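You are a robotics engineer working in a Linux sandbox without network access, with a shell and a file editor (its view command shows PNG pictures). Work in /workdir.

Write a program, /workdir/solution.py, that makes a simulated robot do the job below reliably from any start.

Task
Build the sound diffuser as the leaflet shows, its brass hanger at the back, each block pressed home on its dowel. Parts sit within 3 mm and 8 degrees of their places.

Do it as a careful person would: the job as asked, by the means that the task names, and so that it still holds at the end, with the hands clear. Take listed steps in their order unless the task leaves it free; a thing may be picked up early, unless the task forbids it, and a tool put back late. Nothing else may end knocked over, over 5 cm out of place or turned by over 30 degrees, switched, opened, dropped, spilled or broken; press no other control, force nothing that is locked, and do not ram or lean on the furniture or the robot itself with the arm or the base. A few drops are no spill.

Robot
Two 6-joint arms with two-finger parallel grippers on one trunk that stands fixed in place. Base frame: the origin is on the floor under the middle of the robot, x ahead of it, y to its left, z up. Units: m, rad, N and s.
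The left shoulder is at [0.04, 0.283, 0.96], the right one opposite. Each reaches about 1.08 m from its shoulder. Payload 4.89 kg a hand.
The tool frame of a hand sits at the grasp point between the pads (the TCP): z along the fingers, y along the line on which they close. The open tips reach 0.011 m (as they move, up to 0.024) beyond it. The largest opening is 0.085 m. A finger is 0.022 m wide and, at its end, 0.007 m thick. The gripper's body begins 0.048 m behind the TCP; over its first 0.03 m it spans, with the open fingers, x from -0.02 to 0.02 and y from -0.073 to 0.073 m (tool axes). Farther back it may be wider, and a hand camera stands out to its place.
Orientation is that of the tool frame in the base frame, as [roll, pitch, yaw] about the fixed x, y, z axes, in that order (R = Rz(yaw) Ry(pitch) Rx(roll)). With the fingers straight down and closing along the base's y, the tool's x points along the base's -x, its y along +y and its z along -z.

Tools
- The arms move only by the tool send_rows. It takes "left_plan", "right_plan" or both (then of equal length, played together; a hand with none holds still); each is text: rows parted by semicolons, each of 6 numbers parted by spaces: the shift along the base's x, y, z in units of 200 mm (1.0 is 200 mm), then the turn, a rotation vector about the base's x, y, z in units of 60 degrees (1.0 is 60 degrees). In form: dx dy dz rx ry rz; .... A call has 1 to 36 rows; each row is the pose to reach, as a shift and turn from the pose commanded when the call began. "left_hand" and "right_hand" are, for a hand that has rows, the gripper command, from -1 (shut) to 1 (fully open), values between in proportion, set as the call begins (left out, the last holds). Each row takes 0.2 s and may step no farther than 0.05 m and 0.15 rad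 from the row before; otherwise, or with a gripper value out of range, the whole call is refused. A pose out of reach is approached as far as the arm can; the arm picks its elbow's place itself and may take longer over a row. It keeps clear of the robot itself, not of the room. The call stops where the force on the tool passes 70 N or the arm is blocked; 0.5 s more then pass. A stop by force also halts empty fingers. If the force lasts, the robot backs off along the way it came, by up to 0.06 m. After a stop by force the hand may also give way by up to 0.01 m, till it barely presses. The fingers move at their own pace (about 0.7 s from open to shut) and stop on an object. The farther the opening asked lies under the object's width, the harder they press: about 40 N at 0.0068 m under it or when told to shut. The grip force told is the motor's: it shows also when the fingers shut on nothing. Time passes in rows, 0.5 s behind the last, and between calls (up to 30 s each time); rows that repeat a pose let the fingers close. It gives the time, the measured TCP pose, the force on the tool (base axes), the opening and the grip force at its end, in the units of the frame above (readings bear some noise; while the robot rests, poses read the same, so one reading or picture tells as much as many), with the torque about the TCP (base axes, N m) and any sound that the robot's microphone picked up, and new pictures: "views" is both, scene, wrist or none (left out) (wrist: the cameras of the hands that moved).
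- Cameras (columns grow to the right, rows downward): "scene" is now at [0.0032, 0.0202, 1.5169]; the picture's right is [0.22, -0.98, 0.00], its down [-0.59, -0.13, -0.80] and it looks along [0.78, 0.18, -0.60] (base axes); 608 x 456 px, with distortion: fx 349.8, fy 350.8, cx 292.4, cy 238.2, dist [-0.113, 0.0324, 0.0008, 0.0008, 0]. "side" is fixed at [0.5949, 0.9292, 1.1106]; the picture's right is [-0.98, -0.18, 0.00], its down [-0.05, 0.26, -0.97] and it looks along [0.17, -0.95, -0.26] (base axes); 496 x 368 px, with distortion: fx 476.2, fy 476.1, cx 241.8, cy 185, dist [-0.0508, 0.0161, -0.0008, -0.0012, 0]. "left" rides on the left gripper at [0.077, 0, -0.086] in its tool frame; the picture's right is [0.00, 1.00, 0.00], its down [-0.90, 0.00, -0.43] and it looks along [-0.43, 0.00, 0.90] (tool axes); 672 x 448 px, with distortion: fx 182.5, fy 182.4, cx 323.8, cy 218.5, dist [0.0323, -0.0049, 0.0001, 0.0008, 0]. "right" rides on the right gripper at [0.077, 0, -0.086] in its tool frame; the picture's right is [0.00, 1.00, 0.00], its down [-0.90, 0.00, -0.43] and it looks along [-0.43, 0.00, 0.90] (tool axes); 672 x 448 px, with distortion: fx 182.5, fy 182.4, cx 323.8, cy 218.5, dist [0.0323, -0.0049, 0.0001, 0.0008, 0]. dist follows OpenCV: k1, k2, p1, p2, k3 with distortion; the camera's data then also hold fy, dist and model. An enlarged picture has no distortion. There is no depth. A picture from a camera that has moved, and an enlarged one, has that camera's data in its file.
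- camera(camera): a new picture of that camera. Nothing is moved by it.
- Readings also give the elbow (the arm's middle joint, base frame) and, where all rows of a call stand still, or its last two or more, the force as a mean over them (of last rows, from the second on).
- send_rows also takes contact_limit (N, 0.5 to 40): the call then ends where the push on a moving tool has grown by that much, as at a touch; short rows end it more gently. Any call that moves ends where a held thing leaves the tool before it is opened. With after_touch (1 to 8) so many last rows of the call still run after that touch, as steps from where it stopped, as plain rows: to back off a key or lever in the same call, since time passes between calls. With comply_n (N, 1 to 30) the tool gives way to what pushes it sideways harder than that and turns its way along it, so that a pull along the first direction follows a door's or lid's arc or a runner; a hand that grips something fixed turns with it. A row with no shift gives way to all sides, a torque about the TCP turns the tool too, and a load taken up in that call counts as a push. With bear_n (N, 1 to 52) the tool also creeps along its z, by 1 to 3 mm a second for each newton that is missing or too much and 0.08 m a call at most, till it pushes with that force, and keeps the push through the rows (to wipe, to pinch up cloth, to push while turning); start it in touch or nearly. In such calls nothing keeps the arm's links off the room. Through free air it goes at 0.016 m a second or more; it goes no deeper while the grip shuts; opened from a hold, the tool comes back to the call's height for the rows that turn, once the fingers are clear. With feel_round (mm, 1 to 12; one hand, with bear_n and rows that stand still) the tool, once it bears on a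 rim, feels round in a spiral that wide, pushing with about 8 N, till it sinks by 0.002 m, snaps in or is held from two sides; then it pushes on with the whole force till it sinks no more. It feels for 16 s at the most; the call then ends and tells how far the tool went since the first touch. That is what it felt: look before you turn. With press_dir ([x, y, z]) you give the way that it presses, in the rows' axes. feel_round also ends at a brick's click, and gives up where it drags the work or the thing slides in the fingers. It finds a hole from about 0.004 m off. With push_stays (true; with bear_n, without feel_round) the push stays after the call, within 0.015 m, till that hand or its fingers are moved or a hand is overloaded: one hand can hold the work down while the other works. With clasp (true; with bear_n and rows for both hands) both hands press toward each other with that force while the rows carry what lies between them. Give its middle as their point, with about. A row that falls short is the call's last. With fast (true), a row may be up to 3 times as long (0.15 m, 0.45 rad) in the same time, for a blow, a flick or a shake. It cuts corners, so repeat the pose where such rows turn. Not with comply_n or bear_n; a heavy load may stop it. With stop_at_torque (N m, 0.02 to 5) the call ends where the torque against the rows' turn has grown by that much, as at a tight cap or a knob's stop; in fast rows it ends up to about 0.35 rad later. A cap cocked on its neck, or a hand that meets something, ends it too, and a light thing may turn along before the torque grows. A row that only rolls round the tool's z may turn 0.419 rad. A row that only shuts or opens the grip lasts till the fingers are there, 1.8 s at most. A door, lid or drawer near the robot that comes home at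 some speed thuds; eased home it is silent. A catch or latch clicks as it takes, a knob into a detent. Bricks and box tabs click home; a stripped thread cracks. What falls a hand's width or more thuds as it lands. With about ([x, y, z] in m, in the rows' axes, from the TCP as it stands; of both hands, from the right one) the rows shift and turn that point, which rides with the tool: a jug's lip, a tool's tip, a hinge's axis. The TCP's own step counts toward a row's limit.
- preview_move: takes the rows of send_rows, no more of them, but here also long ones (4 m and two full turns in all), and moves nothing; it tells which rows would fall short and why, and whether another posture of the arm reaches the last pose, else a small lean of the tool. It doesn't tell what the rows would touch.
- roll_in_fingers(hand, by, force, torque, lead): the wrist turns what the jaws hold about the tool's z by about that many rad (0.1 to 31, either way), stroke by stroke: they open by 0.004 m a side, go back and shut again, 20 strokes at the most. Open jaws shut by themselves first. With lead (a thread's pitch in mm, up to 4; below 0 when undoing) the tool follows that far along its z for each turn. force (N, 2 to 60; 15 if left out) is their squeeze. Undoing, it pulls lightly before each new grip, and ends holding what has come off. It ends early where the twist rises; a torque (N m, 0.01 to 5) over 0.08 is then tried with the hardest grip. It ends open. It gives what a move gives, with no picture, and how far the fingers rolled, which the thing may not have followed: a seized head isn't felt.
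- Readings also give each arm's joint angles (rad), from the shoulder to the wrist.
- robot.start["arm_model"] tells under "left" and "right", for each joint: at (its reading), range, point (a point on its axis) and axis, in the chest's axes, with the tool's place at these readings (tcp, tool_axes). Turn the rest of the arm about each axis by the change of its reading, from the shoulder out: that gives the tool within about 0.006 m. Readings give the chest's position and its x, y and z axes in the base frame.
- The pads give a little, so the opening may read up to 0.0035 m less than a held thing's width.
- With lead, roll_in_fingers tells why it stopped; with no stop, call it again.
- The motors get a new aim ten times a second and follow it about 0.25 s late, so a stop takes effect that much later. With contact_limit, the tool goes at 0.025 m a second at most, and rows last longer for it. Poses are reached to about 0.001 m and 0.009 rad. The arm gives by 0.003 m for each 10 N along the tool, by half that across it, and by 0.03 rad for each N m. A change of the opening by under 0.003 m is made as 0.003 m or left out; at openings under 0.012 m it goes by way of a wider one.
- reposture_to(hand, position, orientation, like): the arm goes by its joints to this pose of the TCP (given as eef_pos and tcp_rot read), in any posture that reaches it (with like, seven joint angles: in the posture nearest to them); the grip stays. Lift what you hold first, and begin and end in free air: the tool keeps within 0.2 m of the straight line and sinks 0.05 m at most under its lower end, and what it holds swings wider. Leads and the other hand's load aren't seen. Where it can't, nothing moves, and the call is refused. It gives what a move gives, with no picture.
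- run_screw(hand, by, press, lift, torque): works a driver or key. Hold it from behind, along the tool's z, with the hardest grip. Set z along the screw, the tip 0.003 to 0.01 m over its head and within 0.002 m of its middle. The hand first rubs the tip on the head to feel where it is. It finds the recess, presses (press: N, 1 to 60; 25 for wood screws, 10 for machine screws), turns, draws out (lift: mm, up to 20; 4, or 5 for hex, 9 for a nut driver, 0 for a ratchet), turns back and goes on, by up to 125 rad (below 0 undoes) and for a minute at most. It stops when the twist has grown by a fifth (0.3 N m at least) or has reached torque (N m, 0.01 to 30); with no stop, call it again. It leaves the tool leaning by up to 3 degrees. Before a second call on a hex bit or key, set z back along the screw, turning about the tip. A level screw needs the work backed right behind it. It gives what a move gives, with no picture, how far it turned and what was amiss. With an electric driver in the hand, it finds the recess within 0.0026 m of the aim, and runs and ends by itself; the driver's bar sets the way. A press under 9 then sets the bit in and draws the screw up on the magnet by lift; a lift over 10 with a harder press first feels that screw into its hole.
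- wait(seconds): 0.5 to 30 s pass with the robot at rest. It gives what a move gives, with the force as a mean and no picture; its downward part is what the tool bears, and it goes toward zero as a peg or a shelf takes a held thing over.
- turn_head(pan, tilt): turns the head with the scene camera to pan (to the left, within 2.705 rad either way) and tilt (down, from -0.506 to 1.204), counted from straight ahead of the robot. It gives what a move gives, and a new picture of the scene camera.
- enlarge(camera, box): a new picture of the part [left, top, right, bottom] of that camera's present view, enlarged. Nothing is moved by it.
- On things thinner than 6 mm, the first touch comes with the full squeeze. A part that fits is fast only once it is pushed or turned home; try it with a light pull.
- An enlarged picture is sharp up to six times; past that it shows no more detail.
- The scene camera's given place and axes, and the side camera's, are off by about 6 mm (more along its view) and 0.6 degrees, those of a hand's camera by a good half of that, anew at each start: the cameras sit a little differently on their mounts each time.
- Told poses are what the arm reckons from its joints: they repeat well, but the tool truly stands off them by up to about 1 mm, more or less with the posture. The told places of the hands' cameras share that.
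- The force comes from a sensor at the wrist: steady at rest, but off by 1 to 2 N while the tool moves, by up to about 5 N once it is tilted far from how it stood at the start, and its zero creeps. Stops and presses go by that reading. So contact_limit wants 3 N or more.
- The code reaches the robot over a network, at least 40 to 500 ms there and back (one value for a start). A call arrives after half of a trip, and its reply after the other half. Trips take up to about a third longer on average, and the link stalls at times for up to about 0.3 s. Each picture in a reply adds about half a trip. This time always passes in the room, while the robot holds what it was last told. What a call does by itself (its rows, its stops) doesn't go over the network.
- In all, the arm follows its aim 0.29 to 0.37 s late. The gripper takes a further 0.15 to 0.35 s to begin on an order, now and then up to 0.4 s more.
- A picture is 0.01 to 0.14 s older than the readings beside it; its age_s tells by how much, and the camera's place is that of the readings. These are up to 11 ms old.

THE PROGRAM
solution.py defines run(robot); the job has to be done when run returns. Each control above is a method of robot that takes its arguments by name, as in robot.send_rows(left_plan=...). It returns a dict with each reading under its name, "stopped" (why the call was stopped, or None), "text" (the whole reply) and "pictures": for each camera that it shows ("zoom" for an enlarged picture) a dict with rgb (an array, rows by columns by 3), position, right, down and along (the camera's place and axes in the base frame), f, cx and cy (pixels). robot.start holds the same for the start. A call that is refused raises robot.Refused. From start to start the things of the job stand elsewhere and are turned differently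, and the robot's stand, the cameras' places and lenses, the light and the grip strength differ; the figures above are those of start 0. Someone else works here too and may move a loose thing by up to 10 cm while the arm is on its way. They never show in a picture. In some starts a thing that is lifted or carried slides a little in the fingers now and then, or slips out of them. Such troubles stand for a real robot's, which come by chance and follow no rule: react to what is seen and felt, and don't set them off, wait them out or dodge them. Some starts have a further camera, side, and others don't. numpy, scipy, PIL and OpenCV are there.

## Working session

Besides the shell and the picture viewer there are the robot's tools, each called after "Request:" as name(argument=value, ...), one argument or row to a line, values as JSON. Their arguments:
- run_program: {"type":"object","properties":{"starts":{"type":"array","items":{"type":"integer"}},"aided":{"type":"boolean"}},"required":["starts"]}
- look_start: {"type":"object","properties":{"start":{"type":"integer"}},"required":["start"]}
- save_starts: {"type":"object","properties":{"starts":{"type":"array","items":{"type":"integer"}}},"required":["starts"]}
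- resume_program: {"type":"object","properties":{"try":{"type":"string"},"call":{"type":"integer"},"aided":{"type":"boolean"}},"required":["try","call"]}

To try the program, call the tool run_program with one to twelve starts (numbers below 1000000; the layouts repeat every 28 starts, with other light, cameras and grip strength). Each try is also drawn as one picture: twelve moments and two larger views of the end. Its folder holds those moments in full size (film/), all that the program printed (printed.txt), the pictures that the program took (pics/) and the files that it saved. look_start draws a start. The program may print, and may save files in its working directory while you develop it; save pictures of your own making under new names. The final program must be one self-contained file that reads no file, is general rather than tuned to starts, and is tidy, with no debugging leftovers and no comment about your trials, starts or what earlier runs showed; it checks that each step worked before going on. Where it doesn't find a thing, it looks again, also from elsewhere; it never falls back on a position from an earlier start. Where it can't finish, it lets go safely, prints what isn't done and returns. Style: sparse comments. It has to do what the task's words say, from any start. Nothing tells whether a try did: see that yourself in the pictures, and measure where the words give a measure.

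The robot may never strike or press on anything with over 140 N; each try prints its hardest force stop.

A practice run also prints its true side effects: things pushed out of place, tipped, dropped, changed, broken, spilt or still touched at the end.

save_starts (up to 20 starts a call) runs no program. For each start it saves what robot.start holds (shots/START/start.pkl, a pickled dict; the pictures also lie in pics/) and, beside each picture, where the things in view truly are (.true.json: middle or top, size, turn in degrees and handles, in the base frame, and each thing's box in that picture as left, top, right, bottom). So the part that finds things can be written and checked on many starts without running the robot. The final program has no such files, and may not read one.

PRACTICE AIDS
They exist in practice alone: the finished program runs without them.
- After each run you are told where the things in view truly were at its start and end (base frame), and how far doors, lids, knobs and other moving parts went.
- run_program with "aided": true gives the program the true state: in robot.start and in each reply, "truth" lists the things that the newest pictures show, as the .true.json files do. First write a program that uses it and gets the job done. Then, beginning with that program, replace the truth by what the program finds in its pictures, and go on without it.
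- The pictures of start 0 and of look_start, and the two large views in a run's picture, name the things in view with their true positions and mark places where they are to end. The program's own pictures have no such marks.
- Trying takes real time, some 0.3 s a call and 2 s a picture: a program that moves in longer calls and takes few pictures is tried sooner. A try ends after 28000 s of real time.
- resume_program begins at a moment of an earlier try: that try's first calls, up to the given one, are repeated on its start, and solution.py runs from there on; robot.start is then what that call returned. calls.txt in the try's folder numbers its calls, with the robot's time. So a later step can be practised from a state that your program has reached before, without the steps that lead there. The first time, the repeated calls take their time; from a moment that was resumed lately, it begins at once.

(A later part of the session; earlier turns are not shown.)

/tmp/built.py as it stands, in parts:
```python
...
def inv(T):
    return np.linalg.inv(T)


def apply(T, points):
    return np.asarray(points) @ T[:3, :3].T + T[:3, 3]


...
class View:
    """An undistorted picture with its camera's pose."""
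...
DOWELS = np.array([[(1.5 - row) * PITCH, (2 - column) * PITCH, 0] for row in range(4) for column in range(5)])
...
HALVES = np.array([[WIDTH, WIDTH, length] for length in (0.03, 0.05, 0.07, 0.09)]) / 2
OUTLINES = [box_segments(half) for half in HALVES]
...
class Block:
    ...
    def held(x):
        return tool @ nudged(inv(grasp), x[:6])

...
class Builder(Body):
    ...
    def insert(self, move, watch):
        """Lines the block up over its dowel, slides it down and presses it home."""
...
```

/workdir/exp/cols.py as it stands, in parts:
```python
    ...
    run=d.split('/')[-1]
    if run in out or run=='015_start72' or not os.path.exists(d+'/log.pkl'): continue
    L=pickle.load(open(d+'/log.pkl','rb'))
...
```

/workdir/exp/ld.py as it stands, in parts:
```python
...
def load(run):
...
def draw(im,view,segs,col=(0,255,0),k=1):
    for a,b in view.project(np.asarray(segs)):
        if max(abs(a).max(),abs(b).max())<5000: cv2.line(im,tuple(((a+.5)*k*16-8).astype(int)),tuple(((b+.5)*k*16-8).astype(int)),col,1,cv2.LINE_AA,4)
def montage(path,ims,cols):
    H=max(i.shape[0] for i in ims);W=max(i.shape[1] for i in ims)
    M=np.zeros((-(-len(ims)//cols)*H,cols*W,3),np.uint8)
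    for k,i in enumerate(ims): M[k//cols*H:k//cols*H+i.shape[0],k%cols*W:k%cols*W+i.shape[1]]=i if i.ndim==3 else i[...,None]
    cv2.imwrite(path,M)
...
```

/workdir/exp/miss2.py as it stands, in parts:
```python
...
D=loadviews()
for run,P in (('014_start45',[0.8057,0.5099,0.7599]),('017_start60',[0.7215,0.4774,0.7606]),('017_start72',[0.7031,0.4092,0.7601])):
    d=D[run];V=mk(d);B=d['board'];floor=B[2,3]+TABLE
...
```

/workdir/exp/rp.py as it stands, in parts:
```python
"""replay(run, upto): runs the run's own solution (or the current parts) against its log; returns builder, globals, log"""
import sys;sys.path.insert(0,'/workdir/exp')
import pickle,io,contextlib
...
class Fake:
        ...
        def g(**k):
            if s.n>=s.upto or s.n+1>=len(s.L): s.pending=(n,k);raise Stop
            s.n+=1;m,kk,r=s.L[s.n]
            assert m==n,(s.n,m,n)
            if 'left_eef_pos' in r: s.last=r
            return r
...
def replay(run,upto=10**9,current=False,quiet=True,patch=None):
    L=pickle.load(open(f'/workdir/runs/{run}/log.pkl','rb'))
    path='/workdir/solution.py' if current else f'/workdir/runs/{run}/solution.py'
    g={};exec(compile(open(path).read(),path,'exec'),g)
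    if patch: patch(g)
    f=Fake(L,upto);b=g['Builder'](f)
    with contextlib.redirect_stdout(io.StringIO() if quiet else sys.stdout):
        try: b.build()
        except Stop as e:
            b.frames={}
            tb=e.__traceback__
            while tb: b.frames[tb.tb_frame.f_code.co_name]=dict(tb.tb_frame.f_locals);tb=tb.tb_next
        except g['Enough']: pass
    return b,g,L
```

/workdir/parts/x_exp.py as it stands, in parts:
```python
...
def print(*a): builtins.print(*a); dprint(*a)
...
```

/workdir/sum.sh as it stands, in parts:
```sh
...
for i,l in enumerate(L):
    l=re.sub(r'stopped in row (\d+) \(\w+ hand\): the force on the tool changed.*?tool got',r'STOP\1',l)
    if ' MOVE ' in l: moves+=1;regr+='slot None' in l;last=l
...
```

```bash
cd /workdir && for s in 57 58 59 60 62 63 64; do ./sum.sh 017 | awk -v s="start$s" '/^==/{p=index($0,s)} p' | grep -vE "^(a move was|Done|clock)" | cut -c1-170; done
```

```text
== /workdir/runs/017_start57
  #25   33 known [5 5 5 5] [5 5 5 5]
    #157 336.3 5 {'contact_limit': 12} left p[0.9933, 0.0501, 0.8609] F[-1.3, 0.1, -1.0] o0.0381 STOP5 
a teal block doesn't show where it was; looking again
  #212  442 known [0 0 1 0] [5 5 5 5]
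    #293 631.8 7 {'contact_limit': 12} left p[0.8772, 0.0898, 0.875] F[-0.9, 0.4, -1.0] o0.0381 STOP7 
moves 24 regrasps 3 pick edges [-0.0722, 0.6603, 0.6919] colour [0.0, 0.5821, 0.6215] held [0.6594, 0.6926, 0.7241, 0.7265]
== /workdir/runs/017_start58
  #25   33 known [5 5 5 5] [5 5 5 5]
the fingers didn't get hold of a red block; looking again
  #54   96 known [1 0 0 0] [5 5 5 5]
  #91  171 slid 0.7819 [ 0.0006 -0.0011  0.0072] [ 0.0002 -0.0221  0.0008]
  #104  192 slid 0.7772 [ 0.0019 -0.0006  0.0052] [ 0.     -0.0624  0.001 ]
    #137 263.5 23 {} left p[0.8698, 0.2833, 0.9295] F[2.4, 1.1, 0.7] o0.0481 right p[0.6712, -0.1884, 0.8764] F[-2.7, 2.0, 0.3] o0.0021 stopped in row 6 (right hand): the
  #157  296 known [0 1 0 0] [5 5 5 5]
    #162 315.4 22 {} left p[0.793, 0.2819, 0.9635] F[1.6, 0.6, 0.3] o0.0481 right p[0.7973, -0.1217, 0.9385] F[0.2, 0.8, 0.2] o0.0104 stopped in row 10 (right hand): the 
  #182  349 known [0 1 1 0] [5 5 5 5]
    #202 402.5 4 {'contact_limit': 12} left p[0.8313, 0.1798, 0.8309] F[0.4, -0.1, -0.3] o0.038 STOP4 
  #222  444 slid 0.2866 [-0.0144 -0.0009  0.011 ] [-0.      0.0453 -0.0001]
    #223 448.6 5 {'contact_limit': 12} left p[0.8198, 0.0198, 0.8307] F[-2.0, -1.8, -0.9] o0.038 STOP5 
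  #226  451 slid 0.2981 [0.0099 0.     0.0127] [-0.0002  0.4108 -0.0001]
    #227 455.6 5 {'contact_limit': 12} left p[0.8199, 0.02, 0.8298] F[-1.5, -1.5, -1.7] o0.038 STOP5 
  #230  458 slid 0.291 [0.0103 0.0002 0.0128] [-0.0001  0.4697 -0.    ]
  #234  464 slid 0.3145 [-0.0153 -0.0026  0.0118] [ 0.0001  0.0353 -0.0001]
  #238  471 slid 0.2443 [-0.0145 -0.0025  0.0118] [-0.      0.0382 -0.0003]
  #242  478 slid 0.3002 [-0.0156 -0.0023  0.0126] [-0.0001  0.0372 -0.0002]
  #246  485 slid 0.3022 [-0.0153 -0.0023  0.0124] [ 0.0001  0.041  -0.0001]
a natural block wouldn't go onto its dowel; looking again
  #269  526 known [0 1 0 0] [5 5 5 5]
    #311 625.4 36 {} left p[0.7769, 0.452, 0.8933] F[-1.5, -1.3, -1.0] o0.0 right p[0.9098, -0.2323, 0.9312] F[0.6, -0.5, -3.8] o0.0481 stopped in row 6 (left hand): the 
  #331  658 known [0 0 2 0] [5 5 5 5]
    #404 843.1 6 {'contact_limit': 12} left p[0.8634, 0.1002, 0.8715] F[-2.1, -2.0, -2.8] o0.038 STOP6 
    #428 898.3 7 {'contact_limit': 12} left p[0.8238, 0.1404, 0.8727] F[-2.0, -1.6, -2.3] o0.038 STOP7 
moves 29 regrasps 4 pick edges [0.6914, 0.7077, 0.7168] colour [0.8, 0.8, 0.8] held [0.0922, 0.1028, 0.1239, 0.1275]
== /workdir/runs/017_start59
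  #25   33 known [5 5 5 5] [5 5 5 5]
a red block doesn't show where it was; looking again
  #61  108 known [1 0 0 0] [5 5 5 5]
    #122 247.7 5 {'contact_limit': 12} left p[0.9521, 0.0472, 0.857] F[3.3, -0.9, 2.3] o0.038 STOP5 
    #126 253.7 5 {'contact_limit': 12} left p[0.9517, 0.0479, 0.8566] F[3.8, -0.9, 2.5] o0.038 STOP5 
    #130 260.4 5 {'contact_limit': 12} left p[0.9519, 0.0489, 0.8378] F[2.6, -0.5, 0.3] o0.038 STOP5 
    #134 266.6 5 {'contact_limit': 12} left p[0.9507, 0.0448, 0.8557] F[3.7, -0.9, 1.5] o0.038 STOP5 
    #138 273.2 5 {'contact_limit': 12} left p[0.9512, 0.0486, 0.8372] F[2.9, -0.1, 1.1] o0.038 STOP5 
moves 25 regrasps 4 pick edges [0.1664, 0.6576, 0.6814] colour [0.6667, 0.8, 0.8] held [0.6584, 0.7157, 0.7238, 0.7487]
== /workdir/runs/017_start60
  #25   42 known [5 5 5 5] [5 5 5 5]
a red block doesn't show where it was; looking again
  #61  129 known [1 0 0 0] [5 5 5 5]
    #79 177.9 4 {'contact_limit': 12} left p[0.9515, 0.0594, 0.8154] F[0.1, -0.2, -0.5] o0.038 STOP4 
moves 25 regrasps 4 pick edges [0.0301, 0.6495, 0.6583] colour [0.0, 0.4444, 0.6982] held [0.6582, 0.6742, 0.6756, 0.704]
== /workdir/runs/017_start62
  #25   35 known [5 5 5 5] [5 5 5 5]
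    #98 199.5 5 {'contact_limit': 12} left p[0.9003, 0.0989, 0.839] F[-0.1, -1.7, -1.4] o0.0381 STOP5 
    #145 302.3 5 {'contact_limit': 12} left p[0.9416, 0.0988, 0.8599] F[-0.7, 0.8, -1.2] o0.0381 STOP5 
  #148  304 slid 0.7989 [ 0.001  -0.0007  0.0004] [-0.0001  0.0102  0.0003]
    #149 309.5 5 {'contact_limit': 12} left p[0.9411, 0.0969, 0.8633] F[0.5, -1.4, -0.5] o0.0381 STOP5 
    #153 314.7 5 {'contact_limit': 12} left p[0.9426, 0.0991, 0.8976] F[-0.2, -1.0, -1.6] o0.0381 STOP4 
    #160 323.8 5 {'contact_limit': 12} left p[0.9416, 0.0982, 0.86] F[0.4, -2.0, -1.7] o0.0381 STOP5 
    #164 330.7 5 {'contact_limit': 12} left p[0.9425, 0.0986, 0.859] F[-0.2, -1.5, -1.5] o0.0381 STOP5 
    #212 440.2 24 {} left p[0.7363, 0.1775, 0.8986] F[-2.7, 2.8, -2.0] o0.0 right p[0.8298, -0.1925, 0.9321] F[-0.4, -1.5, 0.7] o0.0476 stopped in row 8 (left hand): the 
  #232  474 known [0 0 1 0] [5 5 5 5]
  #286  593 slid 0.6479 [ 0.0008  0.0001 -0.0013] [-0.0002 -0.0126 -0.0001]
moves 24 regrasps 3 pick edges [0.6761, 0.6911, 0.7088] colour [0.6695, 0.7493, 0.8] held [0.4868, 0.6479, 0.6589, 0.7034]
== /workdir/runs/017_start63
  #25   31 known [5 5 5 5] [5 5 5 5]
a red block doesn't show where it was; looking again
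  #81  141 known [1 0 0 0] [5 5 5 5]
  #118  220 slid 0.7593 [0.0019 0.0003 0.0035] [-0.0003 -0.0745 -0.0001]
    #211 425.7 5 {'contact_limit': 12} left p[0.872, -0.0401, 0.8583] F[0.7, 0.3, -0.8] o0.0381 STOP5 
    #215 432.2 5 {'contact_limit': 12} left p[0.8711, -0.0405, 0.8586] F[1.2, -0.3, -0.4] o0.0381 STOP5 
moves 24 regrasps 3 pick edges [0.043, 0.7108, 0.7283] colour [0.0, 0.8, 0.8] held [0.5693, 0.6615, 0.6951, 0.6997]
== /workdir/runs/017_start64
  #25   38 known [5 5 5 5] [5 5 5 5]
a red block doesn't show where it was; looking again
  #81  158 known [1 0 0 0] [5 5 5 5]
    #128 270.3 5 {'contact_limit': 12} left p[0.9084, 0.1092, 0.8357] F[-0.4, -0.2, -0.2] o0.038 STOP5 
    #255 563.0 15 {} left p[0.92, 0.3929, 0.9446] F[-0.7, 0.1, 0.2] o0.0095 right p[0.9196, -0.1187, 1.0615] F[1.0, -2.8, -0.3] o0.0475 stopped in row 5 (left hand): the 
  #275  597 known [0 0 0 0] [5 5 5 5]
  #282  613 slid 0.6139 [ 0.0009 -0.0001 -0.0022] [ 0.0014 -0.003  -0.0012]
    #283 618.9 6 {'contact_limit': 12} left p[0.9189, 0.0695, 0.875] F[-1.1, 0.0, -1.3] o0.038 STOP6 
    #287 626.7 6 {'contact_limit': 12} left p[0.9189, 0.0692, 0.8753] F[-0.6, 0.0, -0.7] o0.038 STOP6 
    #305 666.9 24 {} left p[0.7801, 0.33, 0.873] F[-0.5, -1.9, -0.3] o0.0 right p[0.8805, -0.0634, 0.982] F[0.9, -1.6, -0.6] o0.0485 stopped in row 4 (left hand): the hel
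  #325  702 known [0 0 0 0] [5 5 5 5]
moves 26 regrasps 3 pick edges [0.0604, 0.6285, 0.6747] colour [0.0, 0.7903, 0.8] held [0.6139, 0.6772, 0.6933, 0.7099]
```

```bash
cd /workdir && cat > seg.sh <<'E'
#!/bin/bash
# seg.sh run_dir from to : debug lines between call numbers
python - "$@" <<'P'
import re,sys
for l in open(f'/workdir/runs/{sys.argv[1]}/debug.txt'):
    m=re.match(r'\s*#(\d+)',l)
    if m and int(sys.argv[2])<=int(m[1])<=int(sys.argv[3]):
        l=re.sub(r'stopped in row (\d+) \(\w+ hand\): the force on the tool changed.*?tool got',r'STOP\1',l.rstrip())
        print(re.sub(r'\s+',' ',l)[:200])
P
E
chmod +x seg.sh; ./seg.sh 017_start59 112 145; echo; ./seg.sh 017_start62 135 170
```

```text
 #112 225.1 9 {'contact_limit': 25} left p[0.9962, 0.09, 0.8192] F[1.6, 1.4, 27.0] o0.038 None snap
 #114 227.6 1 {'left_hand': 0.13} left p[0.9961, 0.09, 0.8192] F[2.5, -0.6, 0.7] o0.0476 None
#114 228 MOVE natural at [ 0.7069 -0.1136 0.7639] z[-0.35 0.94 0.01] c11.4 left slot 7 cost 7.5 tw 0.0 | lean 45 head -69 cam und -> lean 45 head -0 cam top
 #116 232 pick [0.7916] [0.8889] [21.] [ 0.0019 -0.0028 0. ] [-0.0127 0.0027 -0.0055]
 #117 235.6 4 {'contact_limit': 8} left p[0.6975, -0.0854, 0.7729] F[0.1, 0.3, -0.9] o0.0476 None
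 #118 237.7 1 {'left_hand': -1.0} left p[0.6975, -0.0854, 0.7728] F[0.3, 0.4, -0.9] o0.038 None
 #121 244 follow [ 0.0004 -0.0018 -0.0005] 68.7699 79
 #121 244 follow [ 0.0002 0.0006 -0.0007] 169.6779 193
 #121 244 held 0.7759 [ 0.0008 -0.0028 -0.0005] [ 0.0001 -0.0017 -0.0001]
 #121 244 foot [-0. 0.0028 0.0699] [0.9609 0.0528 0.8663]
 #122 247.7 5 {'contact_limit': 12} left p[0.9521, 0.0472, 0.857] F[3.3, -0.9, 2.3] o0.038 STOP5
 #122 248 caught 0.0286 [0.0006 0.0003 0. ]
 #125 250 follow [ 0.0006 -0.0018 -0.0008] 68.9915 79
 #125 250 follow [ 0.0002 0.0005 -0.0007] 171.7853 193
 #125 250 held 0.7857 [-0.0002 -0.0024 -0.0013] [ 0.0001 -0.0207 -0.0001]
 #125 250 foot [-0.0021 0.0023 0.0703] [0.9593 0.0523 0.8667]
 #126 253.7 5 {'contact_limit': 12} left p[0.9517, 0.0479, 0.8566] F[3.8, -0.9, 2.5] o0.038 STOP5
 #126 254 caught 0.0286 [0.001 0.0004 0. ]
 #129 256 follow [ 0.0004 -0.0017 -0.0005] 60.0 66
 #129 256 follow [ 0.0002 0.0006 -0.0007] 170.538 193
 #129 256 held 0.7632 [ 0.0002 -0.0024 -0.0018] [ 0.0001 -0.0181 -0.0001]
 #129 256 foot [-0.0019 0.0026 0.0702] [0.9596 0.0524 0.8666]
 #130 260.4 5 {'contact_limit': 12} left p[0.9519, 0.0489, 0.8378] F[2.6, -0.5, 0.3] o0.038 STOP5
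 #130 260 caught 0.0105 [-0.0004 -0.0013 0. ]
 #133 263 follow [ 0.0006 -0.0024 -0.0007] 54.0 60
 #133 263 follow [ 0.0002 0.0006 -0.0008] 165.8557 193
 #133 263 held 0.75 [-0.0003 -0.0029 -0.001 ] [-0.0001 -0.0145 0.0001]
 #133 263 foot [-0.0011 0.0018 0.0695] [0.9601 0.0518 0.8659]
 #134 266.6 5 {'contact_limit': 12} left p[0.9507, 0.0448, 0.8557] F[3.7, -0.9, 1.5] o0.038 STOP5
 #134 267 caught 0.0285 [0.0013 0.0004 0. ]
 #137 269 follow [ 0.0006 -0.0019 -0.0005] 58.0 63
 #137 269 follow [ 0.0002 0.0005 -0.0008] 167.2218 194
 #137 269 held 0.768 [ 0.0002 -0.0026 -0.0017] [-0. -0.0205 0.0001]
 #137 269 foot [-0.0025 0.0026 0.0704] [0.9591 0.0525 0.8668]
 #138 273.2 5 {'contact_limit': 12} left p[0.9512, 0.0486, 0.8372] F[2.9, -0.1, 1.1] o0.038 STOP5
 #138 273 caught 0.0108 [-0.0011 0.0008 0. ]
 #141 276 follow [ 0.0006 -0.0016 -0.0006] 49.8909 56
 #141 276 follow [ 0.0002 0.0004 -0.0007] 167.3711 193
 #141 276 held 0.7726 [-0.0001 -0.0025 -0.0017] [-0.0001 -0.0097 0.0002]
 #141 276 foot [-0.0015 0.0016 0.0697] [0.9599 0.0517 0.8661]
 #142 280.0 5 {'contact_limit': 12} left p[0.9499, 0.0491, 0.8266] F[4.5, 1.7, 2.3] o0.038 None
 #143 282.6 9 {'contact_limit': 25} left p[0.9506, 0.0493, 0.8246] F[2.1, 2.5, 2.2] o0.038 STOP9 snap
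 #144 284.1 1 {'left_hand': 0.13} left p[0.9497, 0.0481, 0.8238] F[3.5, -0.8, 0.7] o0.0476 None
#144 284 MOVE natural at [ 0.778 -0.0929 0.7736] z[-0.65 0.76 0. ] c13.8 left slot 13 cost 8.2 tw 0.0 | lean 45 head -50 cam und -> lean 45 head -0 cam top

 #135 275.8 1 {'right_hand': 0.13} right p[0.8242, 0.0197, 0.818] F[-0.4, -1.1, -0.9] o0.049 None
#137 280 MOVE teal at [0.7901 0.4049 0.7745] z[-0.97 -0.25 0. ] c2.0 left slot 2 cost 10.4 tw 0.0 | lean 45 head 16 cam und -> lean 45 head -0 cam top
 #139 285 pick [0.8013] [0.6695] [21.] [ 0.0015 0.0002 -0.0011] [-0.029 -0.0062 -0.001 ]
 #140 288.3 4 {'contact_limit': 8} left p[0.7499, 0.395, 0.7816] F[0.2, -1.9, 0.6] o0.0476 None
 #141 290.3 1 {'left_hand': -1.0} left p[0.7498, 0.3949, 0.7818] F[0.1, -2.1, 0.4] o0.0381 None
 #144 298 follow [-0.0011 0.0004 -0.0002] 26.0 26
 #144 298 follow [-0.0015 -0. 0.0003] 129.7876 150
 #144 298 held 0.8144 [ 0.0009 -0.0004 0.0002] [-0.0007 0.0057 0.0009]
 #144 298 foot [0.0012 0.0003 0.0688] [0.9512 0.099 0.8759]
 #145 302.3 5 {'contact_limit': 12} left p[0.9416, 0.0988, 0.8599] F[-0.7, 0.8, -1.2] o0.0381 STOP5
 #145 302 caught 0.0101 [0. 0. 0.]
 #148 304 follow [0.0019 0.0004 0.0001] 29.0311 30
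 #148 304 follow [-0.0013 -0.0004 0.0004] 130.4378 151
 #148 304 held 0.4868 [-0.0006 0.0022 -0.0031] [-0.0003 -0.0473 0.0006]
 #148 304 slid 0.7989 [ 0.001 -0.0007 0.0004] [-0.0001 0.0102 0.0003]
 #148 304 foot [ 0.0012 -0.0004 0.0702] [0.9509 0.0985 0.8773]
 #149 309.5 5 {'contact_limit': 12} left p[0.9411, 0.0969, 0.8633] F[0.5, -1.4, -0.5] o0.0381 STOP5
 #149 310 caught 0.0135 [-0.0008 0.0011 0. ]
 #152 312 follow [-0.001 0.0001 -0.0002] 30.0 34
 #152 312 follow [-0.0013 -0.0004 0.0005] 130.8538 154
 #152 312 held 0.6589 [-0.0011 -0.0005 -0.0013] [-0.0002 0.0302 0.0003]
 #152 312 foot [-0. 0.0005 0.0694] [0.9492 0.0991 0.8766]
 #153 314.7 5 {'contact_limit': 12} left p[0.9426, 0.0991, 0.8976] F[-0.2, -1.0, -1.6] o0.0381 STOP4
 #153 315 caught 0.0476 [ 0.0011 -0.0011 0. ]
 #156 316 follow [-0.0008 0.0002 -0.0005] 30.9303 32
 #156 316 follow [-0.0013 -0.0003 0.0004] 129.4587 149
 #156 316 held 0.8033 [ 0.0004 -0.0008 -0.0013] [-0.0001 -0.0786 0.0003]
 #156 316 foot [-0.0047 0.0015 0.0702] [0.9484 0.1 0.8773]
 #159 319 follow [-0.0009 0.0002 -0.0003] 28.0 28
 #159 319 follow [-0.0013 -0.0003 0.0004] 127.6291 150
 #159 319 held 0.7851 [ 0.0009 -0.0006 -0.0001] [ 0.0002 0.0016 -0. ]
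 #159 319 foot [-0.0003 0.0007 0.0701] [0.9499 0.0992 0.8773]
 #160 323.8 5 {'contact_limit': 12} left p[0.9416, 0.0982, 0.86] F[0.4, -2.0, -1.7] o0.0381 STOP5
 #160 324 caught 0.0116 [0.0013 0.0004 0. ]
 #163 326 follow [-0.0007 0.0001 -0.0003] 22.0 22
 #163 326 follow [-0.0012 -0.0003 0.0004] 129.8297 150
 #163 326 held 0.7921 [ 0.0008 -0.0011 0.0003] [-0.0001 0.0029 0.0004]
 #163 326 foot [ 0.0006 -0.0006 0.0685] [0.9508 0.0982 0.8757]
 #164 330.7 5 {'contact_limit': 12} left p[0.9425, 0.0986, 0.859] F[-0.2, -1.5, -1.5] o0.0381 STOP5
 #164 331 caught 0.0104 [-0.0011 0.0008 0. ]
 #167 333 follow [-0.0005 0.0002 -0.0006] 28.0 28
 #167 333 follow [-0.0009 -0.0004 0.0003] 132.6719 150
 #167 333 held 0.8034 [ 0.0001 -0.0008 -0.0013] [-0.0001 -0.0168 0.0002]
 #167 333 foot [-0.0023 0.0003 0.0703] [0.9486 0.0987 0.8775]
 #168 337.3 5 {'contact_limit': 12} left p[0.9402, 0.0983, 0.8491] F[0.4, -0.9, 1.9] o0.0381 None
 #169 339.9 9 {'contact_limit': 25} left p[0.9405, 0.0992, 0.8469] F[-3.3, -1.3, 1.4] o0.0381 STOP9 snap
 #170 341.7 1 {'left_hand': 0.13} left p[0.9404, 0.0992, 0.8469] F[0.9, -1.8, -0.6] o0.0476 None
#170 342 MOVE teal at [0.8022 0.3438 0.7905] z[-0.01 0. 1. ] c12.0 left slot 6 cost 5.3 tw 0.0 | lean 7 head 87 cam top -> lean 8 head -0 cam top
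```

```bash
cd /workdir && cat > exp/ins.py <<'E'
import sys;sys.path.insert(0,'/workdir/exp')
from rp import *
import glob,os
os.makedirs('/workdir/exp/ins',exist_ok=True)
runs=[d.split('/')[-1] for p in('015','017','018','019','02?') for d in sorted(glob.glob(f'/workdir/runs/{p}_*')) if '015_start72' not in d and os.path.exists(d+'/log.pkl')]
for run in runs[int(sys.argv[1])::2]:
    if os.path.exists(f'/workdir/exp/ins/{run}.pkl'): continue
    R=[]
    def patch(g):
        Bd=g['Builder'];mg,mv,lk=Bd.measure_grasp,Bd.move,Bd.look;cur={}
        def look(self,*a,**k):
            v=lk(self,*a,**k)
            if 'on' in cur: R[-1]['views'].append(dict(image=v.image.astype(np.uint8),T=v.T,told=v.told,f=v.f,centre=v.centre,hidden=v.hidden,hand=v.hand.name))
            return v
        def measure(self,hand,slot,cameras):
            b=self.bench
            R.append(dict(run=run,n=self.robot.n,slot=slot,kind=hand.held.kind,hand=hand.name,now=hand.now,aim=hand.aim,grasp=hand.grasp,board=b.board,plan=b.plan,views=[],tray=b.tray,blocks=[(x.kind,x.T,x.slot) for x in b.blocks if x is not hand.held],mount=self.mounts[hand],force0=hand.force))
            cur['on']=1;e=mg(self,hand,slot,cameras);cur.clear()
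            R[-1].update(error=e,grasp2=hand.grasp);return e
        def move(self,hand,*goals,**k):
            r=mv(self,hand,*goals,**k)
            if k.get('contact_limit')==12: R[-1].update(goal=goals[-1],end=hand.now,force=hand.force,stopped=r,heard=self.heard)
            return r
        Bd.measure_grasp,Bd.move,Bd.look=measure,move,look
    replay(run,195 if run=='017_start72' else 10**9,patch=patch)
    pickle.dump(R,open(f'/workdir/exp/ins/{run}.pkl','wb'));print(run,len(R),flush=True)
E
cd exp; (OMP_NUM_THREADS=1 python ins.py 0 > /tmp/f0.txt 2>&1 & OMP_NUM_THREADS=1 python ins.py 1 > /tmp/f1.txt 2>&1; wait); cat /tmp/f0.txt /tmp/f1.txt | grep -v Warn | tail -20
```

```text
015_start68 21
015_start77 21
017_start58 32
017_start60 21
017_start63 23
017_start72 11
015_start75 21
017_start57 22
017_start59 25
017_start62 27
017_start64 23
```

```bash
cd /workdir/exp && cat > ins2.py <<'E'
from ld import *
def loadins():
    out=[]
    for f in sorted(glob.glob('/workdir/exp/ins/*.pkl')):
        R=pickle.load(open(f,'rb'))
        for i,r in enumerate(R):
            if 'goal' not in r: continue
            r['short']=r['end'][2,3]-r['goal'][2,3];r['ok']=r['short']<.005 or 'snap' in r['heard']
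            r['first']=not any(q['slot']==r['slot'] and 'goal' in q for q in R[:i])
        for i,r in enumerate(R):
            if 'goal' not in r: continue
            r['final']=next((q for q in R[i:] if q['slot']==r['slot'] and q.get('ok')),None)
            if r['final'] is not None and r['final']['n']-r['n']<30: out.append(r)
    return out
def foot(tool,grasp,kind): return apply(tool@inv(grasp),-HALVES[kind][2]*Z)
if __name__=='__main__':
    I=loadins();rows=[]
    for r in I:
        if not r['first']: continue
        f=r['final'];y=r['now'][:3,1];y=y*np.sign(y@[.3,1,0]);a=np.cross(y,Z);E=np.array([a,y])
        dowel=apply(r['board'],DOWELS[r['slot']])
        aimed=E@(foot(r['goal'],r['grasp'],r['kind'])-dowel);true=E@(foot(f['end'],r['grasp'],r['kind'])-dowel)
        rows.append([r['ok'],*aimed*1e3,*true*1e3,*(E@(f['force']-f['force0'])),r['short']*1e3,np.degrees(np.arccos(-r['now'][2,2])),r['now'][2,0]>0,len(r['views']),r['kind']])
        if not r['ok'] or np.abs(aimed-true).max()>.0013: print(r['run'],r['n'],r['hand'],r['slot'],np.round(rows[-1],1))
    A=np.array(rows);print(len(A),A[:,0].mean())
    m=np.abs(A[:,3])<4
    print('mean err',(A[m,1:3]-A[m,3:5]).mean(0),'sd err',(A[m,1:3]-A[m,3:5]).std(0),'sd true',A[m,3:5].std(0),'mean true',A[m,3:5].mean(0),'sd aimed',A[m,1:3].std(0))
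    for k in(0,1): print('slope',np.polyfit(A[m,1+k],A[m,3+k],1))
    for top in(0,1):
        for lo,hi in((0,20),(20,40),(40,70)):
            s=m&(A[:,9]==top)&(A[:,8]>=lo)&(A[:,8]<hi);print(top,lo,s.sum(),A[s,0].mean().round(2),(A[s,1:3]-A[s,3:5]).mean(0),(A[s,1:3]-A[s,3:5]).std(0),A[s,3:5].mean(0),A[s,3:5].std(0))
E
python ins2.py
```

```text
015_start68 187 left 10 [ 0.   1.4  0.1  1.5  0.2 -1.2 -0.3 11.8 30.   0.   2.   2. ]
015_start75 339 left 16 [ 0.   2.   1.3  2.5  0.8 -0.5  0.1 10.4 75.3  0.   2.   3. ]
015_start77 132 left 19 [ 0.   0.5 -0.4  0.5 -0.5  0.2  0.1 11.8 44.7  1.   2.   1. ]
017_start57 154 left 2 [ 0.  -0.5 -0.1 -0.1 -0.1  0.2  1.2 10.3 37.6  1.   2.   2. ]
017_start57 290 left 16 [ 0.   1.3  0.1  2.5  0.1 -0.3  0.7 10.7 29.9  0.   2.   3. ]
017_start58 199 left 15 [ 0.   1.1  0.1  1.3  0.   0.1  0.4 11.3  0.1  0.   2.   1. ]
017_start58 401 left 12 [ 0.   3.1  0.8  3.4  0.9  0.2 -0.5 11.3 52.3  1.   2.   3. ]
017_start58 425 left 16 [ 0.   2.3  0.7  3.1  0.9  0.2 -0.4 11.6 52.8  0.   2.   3. ]
017_start59 119 left 7 [ 0.  -0.2 -2.8  2.8 -0.8  0.7  2.7 28.6 45.1  1.   2.   1. ]
017_start60 76 left 8 [ 0.   2.   0.5  2.1  0.4  0.3 -0.6 12.  29.7  0.   2.   0. ]
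017_start62 95 left 7 [ 0.   0.  -0.4 -0.4  0.3 -1.1  1.6 11.7 52.6  1.   2.   1. ]
017_start62 142 left 2 [ 0.  -1.  -0.4  1.6  0.1  0.3  0.2 10.1 44.7  1.   2.   2. ]
017_start63 208 left 18 [ 0.   0.7 -0.2  0.2  0.1 -0.2  0.1 11.2 45.1  1.   2.   2. ]
017_start64 125 left 13 [ 0.   0.3  0.7  0.5  1.   0.1 -0.1 11.  44.2  0.   2.   1. ]
017_start64 280 left 14 [ 0.   1.5  0.2  0.1  1.1  0.2 -0.2 10.7 22.6  0.   2.   3. ]
210 0.9285714285714286
mean err [-0.1968 -0.0276] sd err [0.411  0.3273] sd true [1.0634 0.6329] mean true [1.1103 0.1537] sd aimed [1.0121 0.6161]
slope [0.9695 0.2247]
slope [0.8865 0.0419]
0 0 39 0.97 [-0.1747 -0.0444] [0.2576 0.241 ] [0.9262 0.2368] [0.9348 0.5077]
0 20 86 0.95 [-0.1741 -0.0126] [0.3678 0.3101] [1.402  0.1763] [0.9237 0.6752]
0 40 41 0.95 [-0.2097 -0.057 ] [0.3211 0.242 ] [1.0957 0.1069] [1.2163 0.7104]
1 0 13 1.0 [-0.1232 -0.0017] [0.292  0.1842] [0.4499 0.2562] [0.8107 0.4408]
1 20 6 0.83 [-0.1312  0.1542] [0.1586 0.2431] [-0.1901 -0.0363] [0.7069 0.1724]
1 40 23 0.74 [-0.3146 -0.0834] [0.8028 0.5959] [ 1.013  -0.0264] [1.1626 0.643 ]
```

```bash
cd /workdir/exp && python - <<'E'
import pickle,numpy as np
for run,ns in(('015_start68',(190,194)),('017_start58',(202,206,404,408)),('017_start60',(79,83)),('017_start59',(122,130,142,143))):
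    L=pickle.load(open(f'/workdir/runs/{run}/log.pkl','rb'))
    for n in ns:
        m,k,r=L[n];h='left';prev=next(x[2] for x in L[n-1::-1] if 'left_eef_pos' in x[2])
        print(run,n,m,[float(x.split()[2])*200 for x in k['left_plan'].split(';')][-2:],'z0',prev['left_eef_pos'][2],'z',r['left_eef_pos'][2],'dt',round(r['clock']-L[n-1][2].get('clock',0),2),r['left_force'],r['stopped'])
print(L[130][2]['text'][:1500])
E
```

```text
015_start68 190 send_rows [-72.454, -90.254] z0 0.9338 z 0.8552 dt 408.0 [-1.8, -0.4, -1.5] stopped in row 6 (left hand): the force on the tool changed by as much as was asked; the commanded pose now lies on the row's line, as far along as the tool got
015_start68 194 send_rows [-71.43599999999999, -89.236] z0 0.9329 z 0.8453 dt 415.2 [-1.8, -0.4, 2.6] None
017_start58 202 send_rows [-35.202, -51.536] z0 0.8711 z 0.8309 dt 402.5 [0.4, -0.1, -0.3] stopped in row 4 (left hand): the force on the tool changed by as much as was asked; the commanded pose now lies on the row's line, as far along as the tool got
017_start58 206 send_rows [-33.492, -49.824] z0 0.8703 z 0.821 dt 407.9 [0.4, 0.3, 2.8] None
017_start58 404 send_rows [-72.99, -90.79] z0 0.9506 z 0.8715 dt 843.1 [-2.1, -2.0, -2.8] stopped in row 6 (left hand): the force on the tool changed by as much as was asked; the commanded pose now lies on the row's line, as far along as the tool got
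017_start58 408 send_rows [-72.296, -90.096] z0 0.95 z 0.8615 dt 850.5 [-1.6, -2.1, 0.9] None
017_start60 79 send_rows [-33.444, -49.778] z0 0.8523 z 0.8154 dt 177.9 [0.1, -0.2, -0.5] stopped in row 4 (left hand): the force on the tool changed by as much as was asked; the commanded pose now lies on the row's line, as far along as the tool got
017_start60 83 send_rows [-32.106, -48.44] z0 0.8526 z 0.8051 dt 185.0 [0.0, -0.7, 2.3] None
017_start59 122 send_rows [-52.644000000000005, -69.894] z0 0.8983 z 0.857 dt 247.7 [3.3, -0.9, 2.3] stopped in row 5 (left hand): the force on the tool changed by as much as was asked; the commanded pose now lies on the row's line, as far along as the tool got
017_start59 130 send_rows [-53.315999999999995, -70.566] z0 0.8977 z 0.8378 dt 260.4 [2.6, -0.5, 0.3] stopped in row 5 (left hand): the force on the tool changed by as much as was asked; the commanded pose now lies on the row's line, as far along as the tool got
017_start59 142 send_rows [-52.84799999999999, -70.098] z0 0.8958 z 0.8266 dt 280.0 [4.5, 1.7, 2.3] None
017_start59 143 send_rows [-20.0, -22.5] z0 0.8266 z 0.8246 dt 2.6 [2.1, 2.5, 2.2] stopped in row 9 (left hand): the force on the tool changed by as much as was asked; the commanded pose now lies on the row's line, as far along as the tool got
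clock: 260.4
left_eef_pos: [0.9519, 0.0489, 0.8378]
left_tcp_rot: [-3.131, -0.82, -0.014]
left_force: [2.6, -0.5, 0.3]
left_moment: [0.12, 0.31, 0.03]
left_opening: 0.038
left_grip_force: 34.4
left_joint angles: [0.312, 1.152, 0.0, 0.96, 2.908, 1.798, -2.934]
left_elbow: [0.4269, 0.2942, 1.1329]
right_eef_pos: [0.961, -0.2015, 0.9215]
right_tcp_rot: [-3.14, -0.899, 1.567]
right_force: [-2.8, 1.1, 1.1]
right_moment: [-0.18, -0.25, -0.32]
right_opening: 0.048
right_grip_force: 0.1
right_joint angles: [-0.117, 1.229, 0.0, 0.382, 1.47, 0.681, 1.389]
right_elbow: [0.4589, -0.46, 1.102]
left joints allow a turn about the tool's z of: [0.0, -5.934]
chest position: [0.0, 0.0001, 0.9602]
chest axes: [[1.0, 0.0, 0.0], [0.0, 1.0, 0.0], [0.0, 0.0, 1.0]]
head pan, tilt: [0.049, 0.667]
stopped in row 5 (left hand): the force on the tool changed by as much as was asked; the commanded pose now lies on the row's line, as far along as the tool got
```

```bash
cd /workdir && ./seg.sh 017_start58 211 275 | grep -v follow; cd exp; python - <<'E'
from ins2 import *
R=pickle.load(open('/workdir/exp/ins/017_start58.pkl','rb'));ims=[]
for r in R:
    if r['n'] in(220,228):
        for v in r['views']:
            w=View.__new__(View);w.__dict__.update(v);im=bgr(v['image']);T=r['now']@inv(r['grasp'])
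            draw(im,w,apply(T,OUTLINES[r['kind']][0]));ims.append(im)
print(len(ims));montage('/workdir/pics/m.png',ims,2)
E
```

```text
 #211 419.3 4 {'contact_limit': 8} right p[0.7618, -0.2065, 0.7812] F[-0.3, -0.1, 0.1] o0.0481 None
 #212 421.4 1 {'right_hand': -1.0} right p[0.7617, -0.2065, 0.7814] F[-0.3, -0.3, -0.3] o0.038 None
 #214 426.9 2 {'contact_limit': 5} right p[0.7344, -0.0297, 0.7812] F[0.4, -0.2, 0.4] o0.038 STOP2
 #215 428.2 1 {'right_hand': 0.13} right p[0.7344, -0.0297, 0.7811] F[0.7, -0.1, -0.5] o0.0481 None
#215 428 MOVE natural at [ 0.7347 -0.0038 0.7722] z[0. 1. 0.] c4.0 left slot 19 cost 5.7 tw 0.0 | lean 45 head -90 cam und -> lean 45 head -0 cam top
 #217 433 pick [0.7647] [0.8889] [21.] [ 0.0018 -0.0014 -0.0004] [-0.0072 -0.0051 -0.0058]
 #218 436.1 4 {'contact_limit': 8} left p[0.736, 0.0217, 0.7812] F[1.8, 0.8, 0.8] o0.0476 None
 #219 438.3 1 {'left_hand': -1.0} left p[0.736, 0.0217, 0.7813] F[2.2, 0.9, 1.0] o0.038 None
 #222 444 held 0.1403 [-0.0032 -0. 0.0005] [ 0.0001 0.0472 -0.0001]
 #222 444 slid 0.2866 [-0.0144 -0.0009 0.011 ] [-0. 0.0453 -0.0001]
 #223 448.6 5 {'contact_limit': 12} left p[0.8198, 0.0198, 0.8307] F[-2.0, -1.8, -0.9] o0.038 STOP5
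 #223 449 caught 0.0077 [0. 0. 0.]
 #226 451 held 0.0922 [-0.0017 -0.0001 -0.0004] [-0.0002 0.0336 0.0001]
 #226 451 slid 0.2981 [0.0099 0. 0.0127] [-0.0002 0.4108 -0.0001]
 #227 455.6 5 {'contact_limit': 12} left p[0.8199, 0.02, 0.8298] F[-1.5, -1.5, -1.7] o0.038 STOP5
 #227 456 caught 0.0068 [-0.0008 0.0011 0. ]
 #230 458 held 0.1239 [-0.0026 0.0004 -0.0008] [ 0.0002 -0.0092 -0.0001]
 #230 458 slid 0.291 [0.0103 0.0002 0.0128] [-0.0001 0.4697 -0. ]
 #231 462.3 5 {'contact_limit': 12} left p[0.8192, 0.0209, 0.8288] F[-3.2, -0.2, 7.6] o0.038 None
 #231 462 caught 0.0058 [-0.0004 -0.0013 0. ]
 #234 464 held 0.1529 [-0.0028 0.0002 -0.0009] [ 0.0001 0.0045 -0.0001]
 #234 464 slid 0.3145 [-0.0153 -0.0026 0.0118] [ 0.0001 0.0353 -0.0001]
 #235 469.1 5 {'contact_limit': 12} left p[0.8194, 0.0185, 0.8286] F[-3.9, -1.0, 6.7] o0.038 None
 #235 469 caught 0.0056 [0.0013 0.0004 0. ]
 #238 471 held 0.1028 [-0.0024 0.0002 -0.0018] [ 0.0002 -0.0321 -0.0002]
 #238 471 slid 0.2443 [-0.0145 -0.0025 0.0118] [-0. 0.0382 -0.0003]
 #239 475.9 5 {'contact_limit': 12} left p[0.8214, 0.0202, 0.8288] F[-3.6, -0.4, 6.2] o0.038 None
 #239 476 caught 0.0058 [-0.0011 0.0008 0. ]
 #242 478 held 0.1409 [-0.0028 0.0003 -0.0017] [ 0.0001 -0.0372 -0.0001]
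 #242 478 slid 0.3002 [-0.0156 -0.0023 0.0126] [-0.0001 0.0372 -0.0002]
 #243 482.7 5 {'contact_limit': 12} left p[0.8187, 0.0208, 0.8286] F[-3.8, -0.6, 7.1] o0.038 None
 #243 483 caught 0.0056 [ 0. -0.0014 0. ]
 #246 485 held 0.1275 [-0.003 0.0004 -0.0016] [ 0.0001 -0.0433 -0.0001]
 #246 485 slid 0.3022 [-0.0153 -0.0023 0.0124] [ 0.0001 0.041 -0.0001]
 #247 489.5 5 {'contact_limit': 12} left p[0.8202, 0.0187, 0.8286] F[-3.7, -0.9, 7.1] o0.038 None
 #247 490 caught 0.0056 [0.0011 0.0008 0. ]
 #249 494.4 2 {'contact_limit': 5} left p[0.7259, 0.0923, 0.8088] F[-1.0, -1.2, -1.2] o0.038 STOP2
 #250 495.7 1 {'left_hand': 0.13} left p[0.7258, 0.0924, 0.8088] F[-1.4, -1.2, -1.5] o0.0481 None
 #269 526 known [0 1 0 0] [5 5 5 5]
#269 526 MOVE natural at [0.7744 0.092 0.7783] z[-0. 0.01 1. ] c7.9 right slot 19 cost 3.2 tw 0.0 | lean 1 head -72 cam und -> lean 0 head 0 cam und
 #271 536 pick [0.8166] [0.8889] [21.] [-0.0004 -0.0004 -0.0002] [ 0.0116 0.0031 -0.0006]
 #272 538.9 4 {'contact_limit': 8} right p[0.7744, 0.0914, 0.8041] F[0.6, 0.4, 0.0] o0.0481 None
 #273 540.9 1 {'right_hand': -1.0} right p[0.7744, 0.0914, 0.8043] F[0.3, 0.1, 0.0] o0.038 None
4
```

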